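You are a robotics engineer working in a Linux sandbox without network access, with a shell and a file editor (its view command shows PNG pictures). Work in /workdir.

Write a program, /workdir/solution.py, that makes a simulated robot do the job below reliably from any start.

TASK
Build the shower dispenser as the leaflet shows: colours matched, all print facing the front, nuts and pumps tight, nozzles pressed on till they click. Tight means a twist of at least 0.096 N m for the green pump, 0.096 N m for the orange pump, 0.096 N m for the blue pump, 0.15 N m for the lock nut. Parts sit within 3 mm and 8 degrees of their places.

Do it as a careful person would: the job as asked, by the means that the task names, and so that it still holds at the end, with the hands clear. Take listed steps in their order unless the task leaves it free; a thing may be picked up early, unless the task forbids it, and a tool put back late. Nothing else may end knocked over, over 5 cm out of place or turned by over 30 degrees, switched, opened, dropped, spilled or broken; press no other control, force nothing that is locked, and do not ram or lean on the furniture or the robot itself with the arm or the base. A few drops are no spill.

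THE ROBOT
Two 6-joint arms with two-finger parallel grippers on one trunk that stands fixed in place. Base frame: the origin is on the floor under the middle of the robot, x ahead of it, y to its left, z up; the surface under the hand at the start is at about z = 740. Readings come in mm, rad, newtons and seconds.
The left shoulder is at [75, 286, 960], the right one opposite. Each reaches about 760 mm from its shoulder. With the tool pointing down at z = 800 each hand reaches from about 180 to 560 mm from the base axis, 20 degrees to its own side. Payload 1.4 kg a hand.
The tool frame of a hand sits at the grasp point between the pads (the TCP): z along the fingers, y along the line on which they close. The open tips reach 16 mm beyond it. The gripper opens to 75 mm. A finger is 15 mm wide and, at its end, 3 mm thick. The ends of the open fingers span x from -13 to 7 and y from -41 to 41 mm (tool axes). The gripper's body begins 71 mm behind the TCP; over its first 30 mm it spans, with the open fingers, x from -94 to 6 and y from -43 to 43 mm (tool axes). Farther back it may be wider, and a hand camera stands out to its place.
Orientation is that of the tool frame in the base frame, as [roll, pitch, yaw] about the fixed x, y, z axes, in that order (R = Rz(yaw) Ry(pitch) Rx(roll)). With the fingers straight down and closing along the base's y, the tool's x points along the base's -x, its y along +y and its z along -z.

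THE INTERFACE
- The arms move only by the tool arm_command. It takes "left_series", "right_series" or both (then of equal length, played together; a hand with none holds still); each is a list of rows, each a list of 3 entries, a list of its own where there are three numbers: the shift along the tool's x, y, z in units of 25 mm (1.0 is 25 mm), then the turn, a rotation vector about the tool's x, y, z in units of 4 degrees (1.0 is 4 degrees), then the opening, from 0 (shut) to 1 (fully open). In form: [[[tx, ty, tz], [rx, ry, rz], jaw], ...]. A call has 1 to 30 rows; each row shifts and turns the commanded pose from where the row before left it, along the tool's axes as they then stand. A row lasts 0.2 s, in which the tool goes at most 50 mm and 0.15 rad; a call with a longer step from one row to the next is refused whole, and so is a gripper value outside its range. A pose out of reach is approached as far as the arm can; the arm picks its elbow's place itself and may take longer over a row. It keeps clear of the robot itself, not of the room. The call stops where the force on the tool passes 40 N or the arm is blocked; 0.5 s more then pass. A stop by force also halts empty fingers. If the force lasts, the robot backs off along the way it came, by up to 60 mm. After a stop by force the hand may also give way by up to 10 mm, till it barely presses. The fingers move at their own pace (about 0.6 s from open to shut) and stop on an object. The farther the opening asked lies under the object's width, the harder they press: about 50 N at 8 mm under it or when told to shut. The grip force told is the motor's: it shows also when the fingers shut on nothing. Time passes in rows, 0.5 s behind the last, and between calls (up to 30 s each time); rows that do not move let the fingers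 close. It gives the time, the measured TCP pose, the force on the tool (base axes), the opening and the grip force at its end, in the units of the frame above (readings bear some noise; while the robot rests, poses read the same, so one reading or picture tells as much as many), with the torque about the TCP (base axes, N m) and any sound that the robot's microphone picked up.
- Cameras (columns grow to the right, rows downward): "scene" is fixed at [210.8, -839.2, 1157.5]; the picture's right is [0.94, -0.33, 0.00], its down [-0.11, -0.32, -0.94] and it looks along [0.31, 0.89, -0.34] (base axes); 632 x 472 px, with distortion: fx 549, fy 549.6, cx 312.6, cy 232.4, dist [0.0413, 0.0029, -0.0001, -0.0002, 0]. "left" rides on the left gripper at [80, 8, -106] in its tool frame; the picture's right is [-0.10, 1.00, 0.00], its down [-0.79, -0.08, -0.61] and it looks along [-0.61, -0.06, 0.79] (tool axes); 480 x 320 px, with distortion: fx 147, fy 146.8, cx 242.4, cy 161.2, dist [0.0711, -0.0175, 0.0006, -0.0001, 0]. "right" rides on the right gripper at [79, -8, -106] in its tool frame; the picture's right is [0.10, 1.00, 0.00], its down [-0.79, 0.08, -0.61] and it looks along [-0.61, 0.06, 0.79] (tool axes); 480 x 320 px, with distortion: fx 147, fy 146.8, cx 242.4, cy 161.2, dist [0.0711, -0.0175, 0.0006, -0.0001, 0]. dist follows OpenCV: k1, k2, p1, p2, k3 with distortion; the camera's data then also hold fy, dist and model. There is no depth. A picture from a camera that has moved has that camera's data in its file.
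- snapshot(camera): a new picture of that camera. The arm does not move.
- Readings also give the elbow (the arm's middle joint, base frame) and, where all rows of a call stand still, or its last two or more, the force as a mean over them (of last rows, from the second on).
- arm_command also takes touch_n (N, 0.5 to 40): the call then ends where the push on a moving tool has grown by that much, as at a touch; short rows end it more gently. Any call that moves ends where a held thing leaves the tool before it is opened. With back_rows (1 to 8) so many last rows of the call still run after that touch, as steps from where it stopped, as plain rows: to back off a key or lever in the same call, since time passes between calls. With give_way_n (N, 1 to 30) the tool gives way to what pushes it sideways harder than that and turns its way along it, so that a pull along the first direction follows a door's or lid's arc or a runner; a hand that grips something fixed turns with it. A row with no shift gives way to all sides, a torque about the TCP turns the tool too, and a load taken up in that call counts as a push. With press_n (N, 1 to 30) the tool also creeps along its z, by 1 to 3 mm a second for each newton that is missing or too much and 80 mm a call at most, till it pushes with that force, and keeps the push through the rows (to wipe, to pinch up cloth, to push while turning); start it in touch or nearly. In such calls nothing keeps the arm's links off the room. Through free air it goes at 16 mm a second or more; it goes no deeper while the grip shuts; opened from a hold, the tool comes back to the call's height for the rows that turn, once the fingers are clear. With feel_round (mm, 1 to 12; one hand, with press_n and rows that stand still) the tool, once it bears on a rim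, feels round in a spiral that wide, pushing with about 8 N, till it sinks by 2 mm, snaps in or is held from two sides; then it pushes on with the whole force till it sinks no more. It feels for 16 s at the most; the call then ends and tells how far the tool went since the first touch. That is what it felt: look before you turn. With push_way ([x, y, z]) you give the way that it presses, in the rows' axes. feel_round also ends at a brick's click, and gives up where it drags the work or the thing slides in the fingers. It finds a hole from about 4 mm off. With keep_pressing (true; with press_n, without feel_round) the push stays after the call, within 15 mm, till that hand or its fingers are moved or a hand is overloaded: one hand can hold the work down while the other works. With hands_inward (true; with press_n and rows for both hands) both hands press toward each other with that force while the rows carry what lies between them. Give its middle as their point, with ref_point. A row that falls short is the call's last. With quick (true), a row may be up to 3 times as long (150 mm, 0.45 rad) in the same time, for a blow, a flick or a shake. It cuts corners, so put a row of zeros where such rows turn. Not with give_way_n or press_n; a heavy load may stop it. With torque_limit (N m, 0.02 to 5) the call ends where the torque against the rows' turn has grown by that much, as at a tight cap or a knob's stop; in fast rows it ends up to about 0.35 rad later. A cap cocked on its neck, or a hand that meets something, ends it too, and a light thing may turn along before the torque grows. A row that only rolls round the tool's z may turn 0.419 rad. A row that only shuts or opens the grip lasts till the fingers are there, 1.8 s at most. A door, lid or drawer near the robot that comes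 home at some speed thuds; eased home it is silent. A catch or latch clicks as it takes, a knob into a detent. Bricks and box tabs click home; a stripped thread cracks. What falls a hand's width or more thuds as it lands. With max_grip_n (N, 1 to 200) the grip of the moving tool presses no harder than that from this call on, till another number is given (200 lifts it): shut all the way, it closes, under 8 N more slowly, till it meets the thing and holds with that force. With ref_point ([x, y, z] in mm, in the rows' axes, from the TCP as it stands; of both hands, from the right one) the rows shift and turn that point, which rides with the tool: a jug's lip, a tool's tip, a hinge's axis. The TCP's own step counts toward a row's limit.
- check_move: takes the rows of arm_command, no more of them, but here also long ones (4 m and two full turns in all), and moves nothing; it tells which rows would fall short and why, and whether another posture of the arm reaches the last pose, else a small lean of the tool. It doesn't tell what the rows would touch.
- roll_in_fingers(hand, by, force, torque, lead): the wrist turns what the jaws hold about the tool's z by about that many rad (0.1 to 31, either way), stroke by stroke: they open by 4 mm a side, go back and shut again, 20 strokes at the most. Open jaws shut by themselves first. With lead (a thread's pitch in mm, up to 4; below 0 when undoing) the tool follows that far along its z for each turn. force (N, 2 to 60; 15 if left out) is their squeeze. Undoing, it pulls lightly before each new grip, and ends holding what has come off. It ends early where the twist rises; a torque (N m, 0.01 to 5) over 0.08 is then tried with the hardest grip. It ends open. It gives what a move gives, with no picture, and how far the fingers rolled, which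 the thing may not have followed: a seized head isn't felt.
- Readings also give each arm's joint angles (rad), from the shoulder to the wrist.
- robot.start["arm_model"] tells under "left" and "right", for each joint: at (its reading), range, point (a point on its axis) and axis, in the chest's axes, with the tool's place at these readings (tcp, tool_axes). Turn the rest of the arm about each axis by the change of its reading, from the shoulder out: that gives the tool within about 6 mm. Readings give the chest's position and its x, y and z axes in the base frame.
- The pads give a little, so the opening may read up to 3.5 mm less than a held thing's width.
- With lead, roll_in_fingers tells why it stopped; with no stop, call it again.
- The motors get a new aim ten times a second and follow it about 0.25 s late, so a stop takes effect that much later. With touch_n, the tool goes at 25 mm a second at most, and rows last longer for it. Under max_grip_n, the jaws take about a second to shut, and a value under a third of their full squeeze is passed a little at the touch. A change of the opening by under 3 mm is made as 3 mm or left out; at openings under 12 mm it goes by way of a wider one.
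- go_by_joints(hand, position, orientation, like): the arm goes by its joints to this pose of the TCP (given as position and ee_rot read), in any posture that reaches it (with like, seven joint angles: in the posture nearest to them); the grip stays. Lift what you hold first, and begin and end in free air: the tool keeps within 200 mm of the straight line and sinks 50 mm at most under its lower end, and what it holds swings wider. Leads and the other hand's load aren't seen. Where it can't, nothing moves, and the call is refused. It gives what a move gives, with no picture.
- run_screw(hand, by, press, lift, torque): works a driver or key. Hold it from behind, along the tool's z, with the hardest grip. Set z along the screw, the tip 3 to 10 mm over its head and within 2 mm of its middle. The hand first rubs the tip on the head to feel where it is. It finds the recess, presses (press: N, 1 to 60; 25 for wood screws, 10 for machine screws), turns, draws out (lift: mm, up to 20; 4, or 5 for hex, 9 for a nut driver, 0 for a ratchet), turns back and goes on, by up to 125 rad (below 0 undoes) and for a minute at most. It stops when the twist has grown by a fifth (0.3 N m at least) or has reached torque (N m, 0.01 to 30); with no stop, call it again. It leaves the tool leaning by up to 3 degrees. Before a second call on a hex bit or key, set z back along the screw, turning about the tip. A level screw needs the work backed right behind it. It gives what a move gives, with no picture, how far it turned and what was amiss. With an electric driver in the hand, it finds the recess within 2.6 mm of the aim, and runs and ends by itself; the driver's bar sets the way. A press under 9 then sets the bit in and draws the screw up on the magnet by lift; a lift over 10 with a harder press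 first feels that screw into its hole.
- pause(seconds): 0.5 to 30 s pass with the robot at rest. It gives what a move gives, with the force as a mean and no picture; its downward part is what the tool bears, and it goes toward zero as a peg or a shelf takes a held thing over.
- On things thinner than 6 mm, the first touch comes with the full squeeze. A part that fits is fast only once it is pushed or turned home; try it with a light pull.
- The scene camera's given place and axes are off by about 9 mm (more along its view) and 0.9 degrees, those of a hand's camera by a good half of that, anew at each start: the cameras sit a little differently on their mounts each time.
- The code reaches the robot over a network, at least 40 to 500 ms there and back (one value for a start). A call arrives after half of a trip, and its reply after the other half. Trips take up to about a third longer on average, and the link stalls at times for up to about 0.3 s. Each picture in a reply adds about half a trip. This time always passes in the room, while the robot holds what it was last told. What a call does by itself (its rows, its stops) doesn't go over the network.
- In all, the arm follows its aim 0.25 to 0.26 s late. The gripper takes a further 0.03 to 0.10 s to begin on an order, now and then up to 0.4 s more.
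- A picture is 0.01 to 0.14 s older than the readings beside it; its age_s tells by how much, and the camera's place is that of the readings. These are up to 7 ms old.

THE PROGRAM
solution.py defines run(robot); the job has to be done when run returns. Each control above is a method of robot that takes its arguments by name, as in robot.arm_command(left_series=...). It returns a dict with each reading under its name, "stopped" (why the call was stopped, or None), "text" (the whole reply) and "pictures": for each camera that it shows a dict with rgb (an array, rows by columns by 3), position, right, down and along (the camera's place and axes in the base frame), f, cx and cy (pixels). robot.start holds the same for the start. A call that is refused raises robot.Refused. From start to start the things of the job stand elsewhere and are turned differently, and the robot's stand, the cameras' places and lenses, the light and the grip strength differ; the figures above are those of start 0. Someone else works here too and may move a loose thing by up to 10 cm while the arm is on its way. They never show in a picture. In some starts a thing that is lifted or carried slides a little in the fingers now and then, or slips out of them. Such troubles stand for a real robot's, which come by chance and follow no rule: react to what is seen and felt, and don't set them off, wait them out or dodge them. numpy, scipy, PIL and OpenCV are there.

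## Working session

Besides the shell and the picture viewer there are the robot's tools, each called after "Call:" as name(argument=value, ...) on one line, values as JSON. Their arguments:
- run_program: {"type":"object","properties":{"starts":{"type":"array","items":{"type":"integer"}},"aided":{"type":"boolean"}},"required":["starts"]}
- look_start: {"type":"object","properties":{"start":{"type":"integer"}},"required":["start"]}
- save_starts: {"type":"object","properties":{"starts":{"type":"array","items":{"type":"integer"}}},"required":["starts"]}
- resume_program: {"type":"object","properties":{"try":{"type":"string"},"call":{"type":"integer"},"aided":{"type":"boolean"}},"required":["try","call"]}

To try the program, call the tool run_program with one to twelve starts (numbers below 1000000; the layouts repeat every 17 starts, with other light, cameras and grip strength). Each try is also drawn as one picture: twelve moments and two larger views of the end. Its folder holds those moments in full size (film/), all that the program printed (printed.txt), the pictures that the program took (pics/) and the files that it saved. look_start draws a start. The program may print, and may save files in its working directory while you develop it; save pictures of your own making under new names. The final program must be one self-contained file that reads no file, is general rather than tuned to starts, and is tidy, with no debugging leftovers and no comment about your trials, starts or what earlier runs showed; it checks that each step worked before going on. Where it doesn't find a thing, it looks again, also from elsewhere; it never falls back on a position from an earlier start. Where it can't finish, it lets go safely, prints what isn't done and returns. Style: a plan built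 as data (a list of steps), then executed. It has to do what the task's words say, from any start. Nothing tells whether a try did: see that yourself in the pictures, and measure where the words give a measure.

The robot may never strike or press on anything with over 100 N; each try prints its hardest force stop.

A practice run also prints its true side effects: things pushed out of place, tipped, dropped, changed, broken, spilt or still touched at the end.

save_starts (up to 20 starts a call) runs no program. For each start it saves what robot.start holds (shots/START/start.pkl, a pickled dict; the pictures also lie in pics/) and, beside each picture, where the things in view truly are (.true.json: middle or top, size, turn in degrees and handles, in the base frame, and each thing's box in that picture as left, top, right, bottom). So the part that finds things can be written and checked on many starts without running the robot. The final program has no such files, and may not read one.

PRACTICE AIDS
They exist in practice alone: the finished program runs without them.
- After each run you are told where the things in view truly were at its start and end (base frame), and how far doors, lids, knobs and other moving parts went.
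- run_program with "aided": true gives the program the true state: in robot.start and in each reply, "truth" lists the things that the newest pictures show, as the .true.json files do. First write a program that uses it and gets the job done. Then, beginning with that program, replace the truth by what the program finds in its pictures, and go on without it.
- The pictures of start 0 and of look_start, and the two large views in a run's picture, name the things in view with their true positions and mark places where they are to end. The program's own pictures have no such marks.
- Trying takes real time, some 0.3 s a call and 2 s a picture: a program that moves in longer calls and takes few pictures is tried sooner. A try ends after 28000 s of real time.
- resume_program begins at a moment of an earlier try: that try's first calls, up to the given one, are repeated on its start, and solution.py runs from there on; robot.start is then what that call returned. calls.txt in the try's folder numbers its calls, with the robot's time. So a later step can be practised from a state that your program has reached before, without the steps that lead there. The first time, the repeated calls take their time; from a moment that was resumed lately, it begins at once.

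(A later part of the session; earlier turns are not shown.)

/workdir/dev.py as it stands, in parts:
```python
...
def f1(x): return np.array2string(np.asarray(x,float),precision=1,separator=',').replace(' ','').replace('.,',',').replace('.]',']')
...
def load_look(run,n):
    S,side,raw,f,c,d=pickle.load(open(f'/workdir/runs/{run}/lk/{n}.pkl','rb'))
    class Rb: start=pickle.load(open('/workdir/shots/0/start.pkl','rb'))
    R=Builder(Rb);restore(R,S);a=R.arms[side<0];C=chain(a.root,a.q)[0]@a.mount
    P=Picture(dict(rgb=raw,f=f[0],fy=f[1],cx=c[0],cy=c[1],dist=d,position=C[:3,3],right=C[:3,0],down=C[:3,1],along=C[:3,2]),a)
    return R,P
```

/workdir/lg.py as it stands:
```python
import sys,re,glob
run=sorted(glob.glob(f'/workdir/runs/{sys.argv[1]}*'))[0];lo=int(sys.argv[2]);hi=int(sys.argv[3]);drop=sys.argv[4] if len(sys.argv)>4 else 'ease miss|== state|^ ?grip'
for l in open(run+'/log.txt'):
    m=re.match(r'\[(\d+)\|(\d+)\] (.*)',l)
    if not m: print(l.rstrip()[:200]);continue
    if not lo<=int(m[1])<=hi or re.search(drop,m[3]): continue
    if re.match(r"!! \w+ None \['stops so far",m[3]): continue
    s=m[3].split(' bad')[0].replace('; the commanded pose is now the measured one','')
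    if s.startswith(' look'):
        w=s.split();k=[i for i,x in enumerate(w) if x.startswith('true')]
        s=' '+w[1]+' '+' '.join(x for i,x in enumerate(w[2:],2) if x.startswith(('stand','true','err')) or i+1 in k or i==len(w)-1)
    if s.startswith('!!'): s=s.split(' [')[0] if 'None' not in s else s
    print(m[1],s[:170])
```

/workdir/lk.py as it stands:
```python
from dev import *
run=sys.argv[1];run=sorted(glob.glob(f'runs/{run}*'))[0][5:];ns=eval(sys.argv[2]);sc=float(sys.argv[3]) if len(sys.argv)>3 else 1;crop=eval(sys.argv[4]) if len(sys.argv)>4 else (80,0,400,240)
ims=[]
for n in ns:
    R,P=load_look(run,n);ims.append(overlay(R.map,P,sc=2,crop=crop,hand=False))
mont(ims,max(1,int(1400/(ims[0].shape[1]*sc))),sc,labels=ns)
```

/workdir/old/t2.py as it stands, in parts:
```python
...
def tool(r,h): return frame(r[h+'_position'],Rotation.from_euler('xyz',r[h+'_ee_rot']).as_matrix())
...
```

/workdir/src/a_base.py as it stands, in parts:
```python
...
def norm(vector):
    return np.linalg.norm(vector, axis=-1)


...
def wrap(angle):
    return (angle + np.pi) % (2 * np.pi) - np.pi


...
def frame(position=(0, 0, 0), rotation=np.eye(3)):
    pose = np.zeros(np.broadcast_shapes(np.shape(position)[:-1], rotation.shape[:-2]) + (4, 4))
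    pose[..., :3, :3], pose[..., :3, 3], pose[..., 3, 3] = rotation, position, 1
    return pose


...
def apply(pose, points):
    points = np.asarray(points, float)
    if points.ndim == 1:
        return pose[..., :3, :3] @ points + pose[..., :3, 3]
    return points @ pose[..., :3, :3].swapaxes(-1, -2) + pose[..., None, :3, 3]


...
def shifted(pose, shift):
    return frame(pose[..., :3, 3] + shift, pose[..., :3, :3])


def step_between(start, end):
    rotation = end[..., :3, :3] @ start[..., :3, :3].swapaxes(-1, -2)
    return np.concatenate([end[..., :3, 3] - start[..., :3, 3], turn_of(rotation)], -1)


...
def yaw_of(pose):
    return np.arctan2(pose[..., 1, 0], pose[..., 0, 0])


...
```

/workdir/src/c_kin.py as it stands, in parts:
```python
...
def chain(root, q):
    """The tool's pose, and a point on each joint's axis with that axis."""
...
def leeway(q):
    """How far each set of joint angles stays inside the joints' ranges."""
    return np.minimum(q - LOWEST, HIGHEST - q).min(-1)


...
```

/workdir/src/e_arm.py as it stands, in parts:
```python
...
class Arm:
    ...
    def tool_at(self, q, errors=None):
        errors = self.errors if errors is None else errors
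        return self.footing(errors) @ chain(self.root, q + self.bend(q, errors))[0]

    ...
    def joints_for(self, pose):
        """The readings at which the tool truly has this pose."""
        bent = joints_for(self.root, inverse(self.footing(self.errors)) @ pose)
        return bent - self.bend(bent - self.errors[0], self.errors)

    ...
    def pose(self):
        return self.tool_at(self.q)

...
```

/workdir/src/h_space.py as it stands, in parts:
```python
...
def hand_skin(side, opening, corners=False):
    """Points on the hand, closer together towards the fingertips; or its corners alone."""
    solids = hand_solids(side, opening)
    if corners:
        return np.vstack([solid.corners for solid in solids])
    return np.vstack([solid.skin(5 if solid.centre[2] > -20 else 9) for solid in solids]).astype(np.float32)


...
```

```bash
cd /workdir && python3 - <<'EOF'
from dev import *
for n,head in ((125,-118),(143,61),(167,-129)):
    R,P=load_look('031_start1067',n);a=R.arms[0];t=R.things['orange flask']
    g=min(t.kind.grasps,key=lambda g:abs(wrap(yaw_of(t.pose@g.pose@frame(rotation=DOWN))-head*DEG))+abs(np.arccos(-(t.pose@g.pose)[2,2])-25*DEG)+9*(g.width>30)+((t.pose@g.pose)[2,0]<0))
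    for g in [g for g in t.kind.grasps if g.width<30 and abs(wrap(yaw_of(t.pose@g.pose@frame(rotation=DOWN))-head*DEG))<.1 and abs(np.arccos(-(t.pose@g.pose)[2,2])-25*DEG)<.05]:
        T=t.pose@g.pose
        if norm(step_between(shifted(T,45*Z),a.pose)[3:])>.2: continue
        q=a.joints_for(T);tool,pts,_=chain(a.root,q);sk=apply(tool,hand_skin(1,39))
        gap=np.hypot(np.maximum(sk[:,0]-168,0),np.maximum(sk[:,2]-865,0));k=gap.argmin()
        print(n,'q',f1(q/DEG),'leeway',leeway(q).round(2),'tool',f1(tool[:3,3]),'gap',gap.min().round(1),f1(sk[k]),f1(hand_skin(1,39)[k]),'joints',f1(pts[2:]), 'near root',norm((sk-a.root)[:,:2]).min().round())
EOF
grep -rn "lag" runs/03*/log.txt runs/029*/log.txt | awk '{split($4,a,/[\[\],]/); if (a[2]*a[2]+a[3]*a[3]>64) print}' | cut -c1-150 | head -20; python3 lg.py 031_start1067 504 600 'ease miss|== state' | cut -c1-170
```

```text
125 q [-24.6,-12.8,50.9,-40.3,-24.3,-92.7] leeway 0.43 tool [232.4,190,869.8] gap 34.3 [196.6,182.8,883.9] [-27.2,-27.8,-5.1] joints [[25.2,315.9,1217.4],
[234.1,220.4,1113.2],
[236.6,219.3,1039.2],
[236.6,219.3,1039.2]] near root 156.0
143 q [-1.9,0.4,50.2,-42.1,-21.8,62.3] leeway 0.6 tool [228.3,196.5,864] gap 33.8 [201.8,202.8,865.2] [7,26.3,0.6] joints [[81.8,299.3,1223.9],
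[283.5,292.6,1072.6],
[272.5,292.9,999.4],
[272.5,292.9,999.4]] near root 152.0
167 q [-26.9,-13.1,51.6,-36.7,-23.7,-101.7] leeway 0.27 tool [217.3,189.5,867.6] gap 20.7 [188,189.7,870.5] [-17.9,-23.1,3.4] joints [[24.5,318,1217],
[228.8,214.4,1111.3],
[226.6,215.5,1037.4],
[226.6,215.5,1037.4]] near root 144.0
runs/031_start1067/log.txt:101:[127|335]  ease miss [20.8,-12.3,16.2] [-2.6,-2,-2.8] lag [-10.3,-38.5,95.2,-33.6,25.5,66]
runs/031_start1067/log.txt:102:[128|337]  ease miss [18.1,-10.4,11.5] [-2,-1.1,-3] lag [-11,-52.1,86.6,-31.9,22.8,70.1]
runs/031_start1067/log.txt:117:[145|385]  ease miss [21.7,-12.7,18.7] [-3.1,-1.7,-2.3] lag [30.8,-37.3,112.1,-49.5,49.6,20.3]
runs/031_start1067/log.txt:119:[148|390]  ease miss [8.5,-10,17.5] [-4.5,-1.1,2] lag [-8.4,26.8,25.8,-25.3,81.1,-11.3]
runs/031_start1067/log.txt:487:[548|1294]  ease miss [8.5,6.5,22.1] [2.3,-3.5,0.1] lag [-1.2,37.7,16.8,19.7,2.9,-0.4]
runs/031_start1067/log.txt:488:[549|1297]  ease miss [9.6,6.5,22.2] [2.4,-3.9,0.3] lag [-0.8,42,9.2,28.9,5.2,-3.8]
runs/031_start1067/log.txt:506:[570|1354]  ease miss [21.5,13.6,23.1] [4,-6.6,1] lag [0.2,39,12.3,82.7,7.8,-16.7]
runs/031_start1067/log.txt:508:[573|1358]  ease miss [22.3,12.9,22.8] [3.9,-6.5,0.8] lag [2.3,34.4,19.9,77.9,7.8,-16.2]
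runs/031_start1067/log.txt:601:[671|1704]  ease miss [25,13.7,24.3] [4.2,-7,0.5] lag [3.5,31.4,30.1,80.9,9.3,-11.9]
runs/031_start1067/log.txt:603:[674|1708]  ease miss [25.5,13,24] [3.8,-7.1,0.6] lag [3,28.8,33.7,77.9,15.7,-14.4]
runs/029_start1037/log.txt:80:[99|225]  ease miss [-7.8,61.7,42.4] [4.7,6.1,12.4] lag [-152.2,-52.9,240.4,-208.3,-128,-69.1]
runs/029_start1037/log.txt:81:[100|229]  ease miss [-8.7,60.8,41.8] [4.5,6.4,12.5] lag [-152.2,-54.5,239.3,-211.5,-127.2,-71.1]
runs/029_start1037/log.txt:96:[116|271]  ease miss [-7.2,59.4,44.1] [4.5,6.1,12.5] lag [-124.9,-33.5,240.6,-211.3,-149.2,-64.1]
runs/029_start1037/log.txt:97:[117|275]  ease miss [-6,60.1,45] [4.7,5.9,12.6] lag [-123,-32.5,242.6,-207.7,-150.7,-66.6]
runs/029_start1037/log.txt:112:[133|314]  ease miss [-7,91.4,122.8] [7.6,8.8,21.5] lag [-227.8,-110.1,601.3,-545.2,-166.9,-175.8]
runs/029_start1037/log.txt:828:[669|1578]  ease miss [7.4,4.5,20.1] [1.3,-2.6,0] lag [-1,14.9,51.4,-14.9,3.4,0.4]
504  l stand:.78 bnam:.85 true[61.8,-33.6,20]y0t0 err[0,0.9,0.3]
504 STEP orange pump
504 take orange pump right [453.3,-314.2,750.3] head -5 pitch 30 w 31.8
507  r opum:.64 true[280.6,-47.6,77]y-6t0 err[1.3,2.6,1.9]
509  grip [0] -> 31.0 50.4
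511  r opum:.77 true[281.8,-45.7,187]y-5t1 err[1.3,3.3,3.1]
513  r stand:.74 opum:.83 true[-2.4,6.3,219]y35t0 err[0.7,2.4,2.5]
513 insert orange pump
515  r stand:.80 opum:.82 true[-2.3,7.3,208]y35t1 err[0.6,1.7,2.6]
517  r stand:.84 opum:.83 true[-3.1,8.4,212]y35t0 err[1,1.8,2.3]
519  r stand:.74 opum:.78 true[-0.1,9.1,204]y35t1 err[0.4,1.5,2.8]
521  r stand:.77 opum:.77 true[0.8,8,212]y35t1 err[0.5,1.6,2]
523  r stand:.77 opum:.79 true[0.1,10,193]y34t1 err[0.6,1.6,2]
523  feel_in True [0,0,0] -8.1
523 insert orange pump
525  r stand:.79 opum:.70 true[-2.1,8.3,133]y35t1 err[0.5,1.5,1.9]
527  r stand:.80 opum:.70 true[-1.9,10.3,133]y35t1 err[0.1,1.5,2.2]
529  r stand:.81 opum:.74 true[-0.2,8.1,131]y35t1 err[0.3,1.4,2.5]
531  r stand:.79 opum:.73 true[-0.1,9.1,115]y35t2 err[-0.1,1.5,1.7]
531  feel_in True [0,0,0] -6.5
531 insert orange pump
533  r stand:.83 opum:.74 true[-0.9,10.2,114]y35t1 err[0.3,1.5,2.3]
535  r stand:.81 opum:.70 true[-1.3,7.2,111]y35t1 err[1,0.8,2.6]
537  r stand:.81 opum:.74 true[-0.1,9.1,115]y35t0 err[0.6,0.5,2.2]
539  r stand:.80 opum:.70 true[-0.2,8.1,98]y35t0 err[0.6,1,1.3]
539  feel_in True [0,0,0] -5.9
541  grip [39.8] -> 39.8 0.0
542  winding right 10 -157.5 165.0
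544  r stand:.50 bnam:-1.00 true[62.5,-36.7,25]y0t4 err[-0.7,3.9,-4.5]
544  rebase 1 38
550  grip [0,21] -> 14.0 18.1
550 TROUBLE orange pump the orange pump is not on its thread ['attempt', 'screw_on', 'screw_down']
550 STEP orange pump
551  grip [23] -> 23.0 0.0
552 search orange pump [478.6,-28.4,837.2]
554  r 
556  r 
558  r 
560  r 
562  r 
564  r 
564  found [478.5,-28.3,837.9] tilt 1 yaw 0 [0] true[-0.2,8.1,97]y36t0 err[-0.3,0.5,1.5]
564  winding right 10 -157.5 165.0
566  r stand:.00 bnam:-1.00 true[61.8,-33.6,20]y0t0 err[0,0.8,0.5]
566  rebase 0 37
570  rebase 0 34
573  rebase 0 35
576  grip [0,21] -> 0.2 0.1
576 TROUBLE orange pump the orange pump is not on its thread ['attempt', 'screw_on', 'screw_down']
576 STEP orange pump
577  grip [9.2] -> 8.5 0.1
577 search orange pump [479.4,-28.1,837.9]
579  r 
581  r 
583  r 
585  r 
587  r 
589  r 
589  found [478.3,-29.2,838.8] tilt 1 yaw 0 [0] true[-0.2,8.1,97]y36t0 err[0.9,-0.3,2.5]
589  winding right 10 -180.0 112.5
591  r stand:.00 bnam:-1.00 true[61.8,-33.6,20]y0t0 err[0,0.8,0.5]
591 TROUBLE orange pump the stand is not where it was ['attempt', 'screw_on', 'screw_down', 'check_work']
591 STEP blue pump
592 search stand [470.9,-29,804.8]
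592  rebase 0 38
593 !! go_by_joints stopped (right hand): the force on the tool passed its limit at 40 N (the readings are from after the stop)
593  rebase 0 39
597  r 
599  r 
```

```bash
cd /workdir && python3 lk.py 031_start1067 "[125,143,544,566,591,564]" 0.7 "(0,0,480,320)"; ls runs/031_start1067/film; tail -15 runs/031_start1067/printed.txt
```

```text
00_0s.png
01_52s.png
02_122s.png
03_204s.png
04_347s.png
05_487s.png
06_743s.png
07_973s.png
08_1205s.png
09_1522s.png
10_1790s.png
11_2185s.png
stand, attempt 1: the stand slipped out of the fingers
stand, attempt 2: the stand slipped out of the fingers
orange flask, attempt 1: the fingers did not get round the orange flask
orange flask, attempt 2: the fingers did not get round the orange flask
first nut, attempt 1: the arm was stopped: stopped in row 20 (left hand): the held thing left the tool; the commanded pose is now the measured one
orange pump, attempt 1: the orange pump is not on its thread
orange pump, attempt 2: the orange pump is not on its thread
orange pump, attempt 3: the stand is not where it was
orange pump, attempt 4: the right arm cannot reach that far
orange pump, attempt 5: the orange pump is not on its thread
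orange pump, attempt 6: the stand is not where it was
gave up
```

View /workdir/v/m.png

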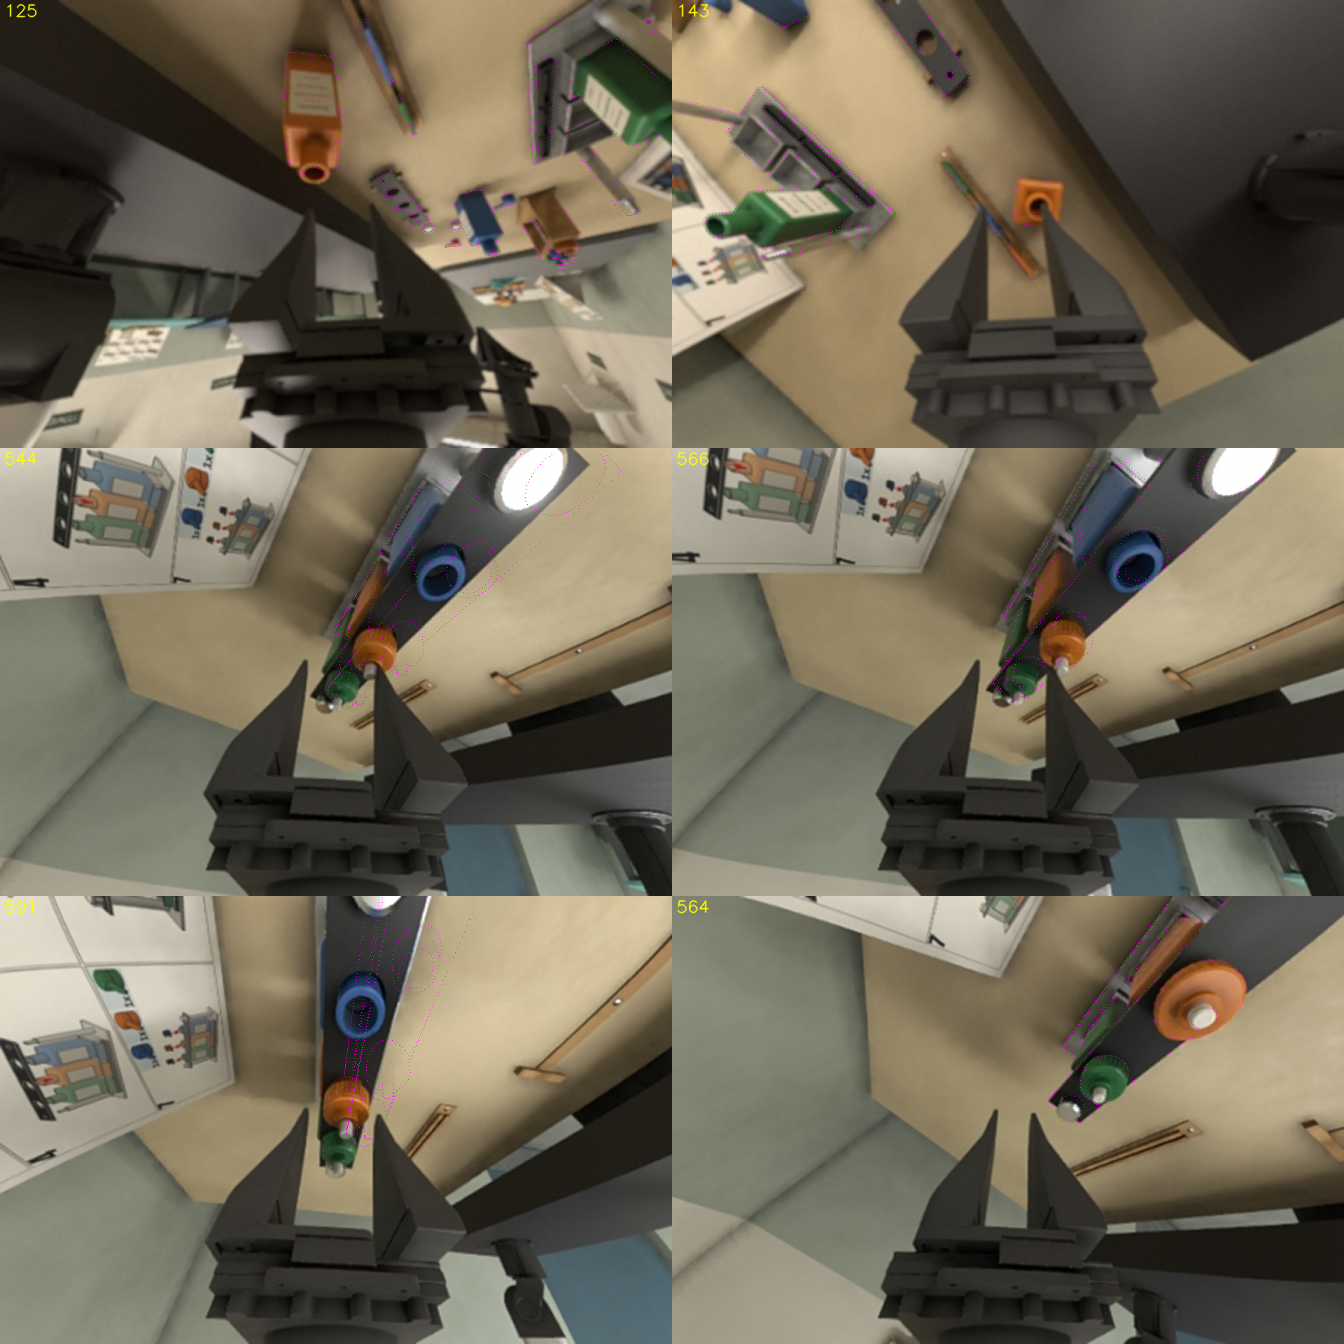

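View /workdir/runs/031_start1067/film.png

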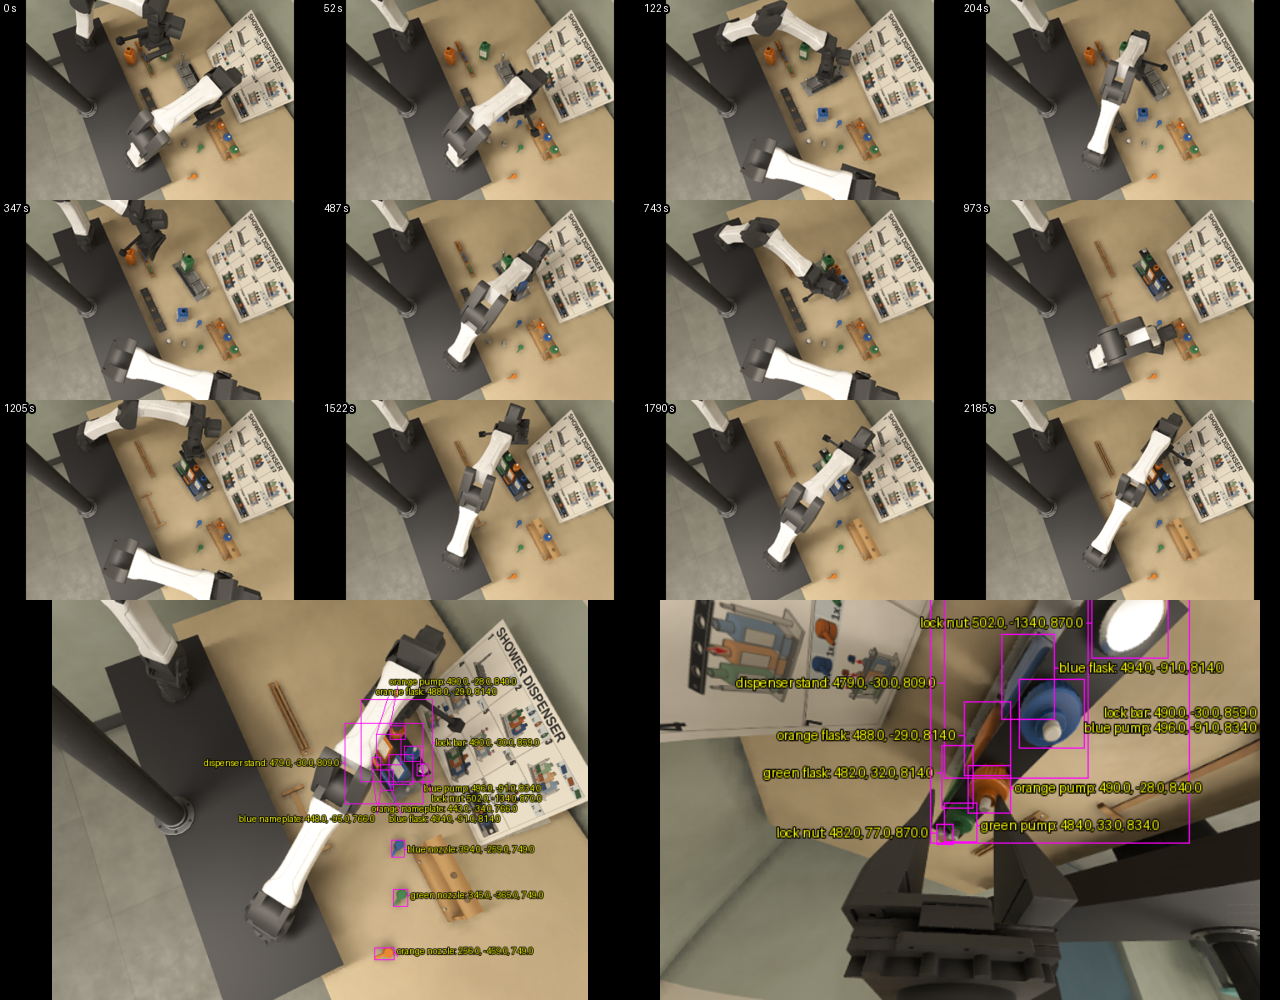

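```bash
cd /workdir && cat src/c_kin.py; python3 - <<'EOF'
from dev import *
for n in (539,544,566,591,125,143):
    R,P=load_look('031_start1067',n);a=P.arm
    print(n,'q',f1(a.q/DEG),'aim',f1(a.aim/DEG),'pose',f1(a.pose[:3,3]),'aimed',f1(a.tool_at(a.aim)[:3,3]),f1(R.things['orange pump'].pose[:3,3]))
S=pickle.load(open('shots/0/start.pkl','rb'));print(S['arm_model']['right']['range'])
EOF
grep -n "rebase" runs/03[01]*/log.txt runs/029*/log.txt | awk '$4>15||$5>15' | cut -c1-100 | awk -F: '{print $1,$3}' | sed 's/runs.//;s/.log.txt//' | tr '\n' ';'
```

```text
# ---------------------------------------------------------------- kinematics
# Joint angles here are yaw, three pitches, the wrist's bend and its roll, alike for both arms.

SHOULDER, UPPER_ARM, FOREARM, WRIST = 20.0, 264.0, np.array([245.0, 0, 60.0]), 74.0
TCP = np.array([44.0, 0, 166.3])
DOWN = np.diag([-1.0, 1, -1])
LOWEST = np.array([-2.4, -1.53, -1.15, -3.1, -1.53, -2.05])
HIGHEST = np.array([2.4, 2.05, 1.48, -0.04, 1.53, 2.05])
HOME = np.array([0.0, -0.12, 0.22, -0.35, 0, 0])
STIFFNESS = np.array([80.0, 80, 80, 10, 10, 10])     # N m for each rad
FRICTION = np.array([3, 9.5, 8, 5.5, 4.5, 5.5]) / 1000   # rad by which a joint trails its aim


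def aimed(position, heading, pitch=0.0, roll=0.0):
    """A tool pose that leans towards a heading; the camera lies behind it, unless rolled. In degrees."""
    return frame(position) @ spun(Z, heading) @ spun(Y, -np.asarray(pitch)) @ spun(Z, roll) @ frame(rotation=DOWN)


def chain(root, q):
    """The tool's pose, and a point on each joint's axis with that axis."""
    yaw = about(Z, q[..., 0])
    upper, fore, wrist = (yaw @ about(Y, q[..., 1:k].sum(-1)) for k in (2, 3, 4))
    bend = wrist @ about(X, q[..., 4])
    tool = bend @ about(Z, q[..., 5]) @ DOWN
    links = [root + 0 * yaw[..., 0], yaw[..., 0] * SHOULDER, upper[..., 2] * UPPER_ARM,
             fore @ FOREARM, wrist[..., 2] * -WRIST, 0 * yaw[..., 0]]
    points = np.cumsum(np.stack(links, -2), -2)
    axes = np.stack([yaw[..., 2], *[yaw[..., 1]] * 3, wrist[..., 0], bend[..., 2]], -2)
    return frame(points[..., 5, :] + tool @ TCP, tool), points, axes


def joints_for(root, pose):
    """Joint angles that give the tool this pose; out of reach, the elbow's is beyond its range."""
    x, y, z = np.moveaxis(apply(pose, -TCP) - root, -1, 0)
    yaw = np.arctan2(y, x)
    hand = about(Z, -yaw) @ pose[..., :3, :3] @ DOWN
    pitch = np.arctan2(hand[..., 0, 2], hand[..., 2, 2])
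    bend = -np.arcsin(np.clip(hand[..., 1, 2], -1, 1))
    roll = np.arctan2(hand[..., 1, 0], hand[..., 1, 1])
    out, up = np.hypot(x, y) - SHOULDER + WRIST * np.sin(pitch), z + WRIST * np.cos(pitch)
    span = np.hypot(out, up)
    corner = (UPPER_ARM ** 2 + span ** 2 - FOREARM @ FOREARM) / (2 * UPPER_ARM * span)
    upper = np.arctan2(out, up) - np.arccos(np.clip(corner, -1, 1))
    fore = np.arctan2(out - UPPER_ARM * np.sin(upper), up - UPPER_ARM * np.cos(upper))
    fore = (fore - np.arctan2(FOREARM[0], FOREARM[2]) + 2) % (2 * np.pi) - 2
    return np.stack([yaw, upper, fore - upper, pitch - fore, bend, roll], -1)


def leeway(q):
    """How far each set of joint angles stays inside the joints' ranges."""
    return np.minimum(q - LOWEST, HIGHEST - q).min(-1)


def weight_torques(root, q):
    """Roughly what the arm's own weight puts on each joint, in N m."""
    tool, points, axes = chain(root, q)
    middles = (points[..., 1:4, :] + points[..., 2:5, :]) / 2
    centres = [*np.moveaxis(middles, -2, 0), apply(tool, [-36, 0, -120])]
    torques = np.zeros(q.shape)
    for centre, newtons, joints in zip(centres, (13, 10, 4.5, 11), (2, 3, 4, 6)):
        moments = (np.cross(centre[..., None, :] - points, -Z * newtons / 1000) * axes).sum(-1)
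        torques[..., :joints] += moments[..., :joints]
    return torques


def load_torques(root, q, wrench, point=None):
    """The joint torques with which the tool exerts a force (N) at a point, and a torque (N m)."""
    tool, points, axes = chain(root, q)
    point = tool[..., :3, 3] if point is None else point
    arms = (point[..., None, :] - points) / 1000
    return ((np.cross(arms, wrench[..., None, :3]) + wrench[..., None, 3:]) * axes).sum(-1)
539 q [33.3,30.7,-3.2,-62.1,2.3,-1] aim [33.4,31,-4,-61.7,2,-1.4] pose [476.3,-31.6,890.5] aimed [477.7,-29.9,891.7] [479.8,-28.9,771.6]
544 q [34.5,54.9,-56,-14.6,11.2,80.1] aim [35,55.9,-57.7,-4.4,11.8,80.9] pose [515.4,-12.3,928.8] aimed [481.3,-28.8,924.2] [478.3,-28.4,770.2]
566 q [34.8,54.7,-56.3,-14.6,12.3,80.9] aim [34.7,56.3,-58.8,-4.1,11.8,80.8] pose [508.8,-8.6,929.1] aimed [479.6,-31.7,924.9] [480,-27.4,770.9]
591 q [34.7,54.5,-57.1,-15.3,10.7,57.9] aim [34.6,56.1,-58.1,-8,10.7,58.2] pose [503,-14,934.4] aimed [480.3,-30.7,924.2] [479,-29,771.8]
125 q [-22.8,-13.6,37.8,-26.2,-25.1,-98.1] aim [-23.9,-16.8,43.1,-28.3,-24.3,-94.1] pose [248.1,194,924] aimed [229.9,200.7,911] [453.7,-315.2,750.1]
143 q [-3.9,-1.4,37.5,-28,-23.1,59.6] aim [-2.1,-5.1,43.4,-29.8,-21.2,61] pose [247.5,190.2,922.6] aimed [228.8,200.5,909.8] [453.5,-315.1,750.2]
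[[-2.58309, 3.01942], [-1.53589, 2.05949], [0.0, 0.0], [0.03491, 3.05433], [-1.53589, 1.53589], [0.03491, 3.10669], [-2.05949, 2.05949]]
031_start1054 [492|1116]  rebase 6 101;031_start1054 [520|1165]  rebase 0 77;031_start1054 [561|1240]  rebase 0 74;031_start1055 [201|461]  rebase 1 56;031_start1055 [205|464]  rebase 0 56;031_start1055 [357|884]  rebase 1 22;031_start1055 [490|1169]  rebase 0 72;031_start1055 [517|1216]  rebase 0 63;031_start1055 [552|1286]  rebase 0 75;031_start1057 [291|658]  rebase 1 26;031_start1057 [548|1256]  rebase 0 82;031_start1057 [575|1299]  rebase 0 82;031_start1057 [604|1352]  rebase 0 109;031_start1057 [633|1406]  rebase 0 88;031_start1059 [319|782]  rebase 3 23;031_start1059 [510|1195]  rebase 1 76;031_start1059 [536|1238]  rebase 0 102;031_start1059 [565|1283]  rebase 0 104;031_start1059 [673|1677]  rebase 13 41;031_start1060 [601|1543]  rebase 2 100;031_start1060 [629|1601]  rebase 0 86;031_start1066 [619|1524]  rebase 2 102;031_start1066 [644|1570]  rebase 0 80;031_start1067 [66|182]  rebase 3 45;031_start1067 [544|1287]  rebase 1 38;031_start1067 [566|1346]  rebase 0 37;031_start1067 [570|1354]  rebase 0 34;031_start1067 [573|1358]  rebase 0 35;031_start1067 [592|1403]  rebase 0 38;031_start1067 [593|1404]  rebase 0 39;031_start1067 [663|1691]  rebase 0 48;031_start1067 [667|1696]  rebase 0 48;031_start1067 [671|1704]  rebase 0 37;031_start1067 [674|1708]  rebase 0 37;031_start1067 [692|1754]  rebase 0 54;031_start1068 [632|1461]  rebase 2 114;031_start1068 [659|1501]  rebase 1 98;031_start1069 [395|847]  rebase 3 19;031_start1069 [551|1245]  rebase 3 32;031_start1069 [552|1245] TROUBLE blue pump the arm was stopped;031_start1069 [552|1245]  rebase 0 33;031_start1069 [640|1417]  rebase 0 124;031_start1069 [710|1535]  rebase 2 65;031_start1069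 [742|1588]  rebase 0 94;031_start1069 [783|1669]  rebase 0 93;031_start1070 [516|1268]  rebase 3 95;031_start1070 [561|1371]  rebase 0 83;031_start1070 [600|1450]  rebase 0 74;
```

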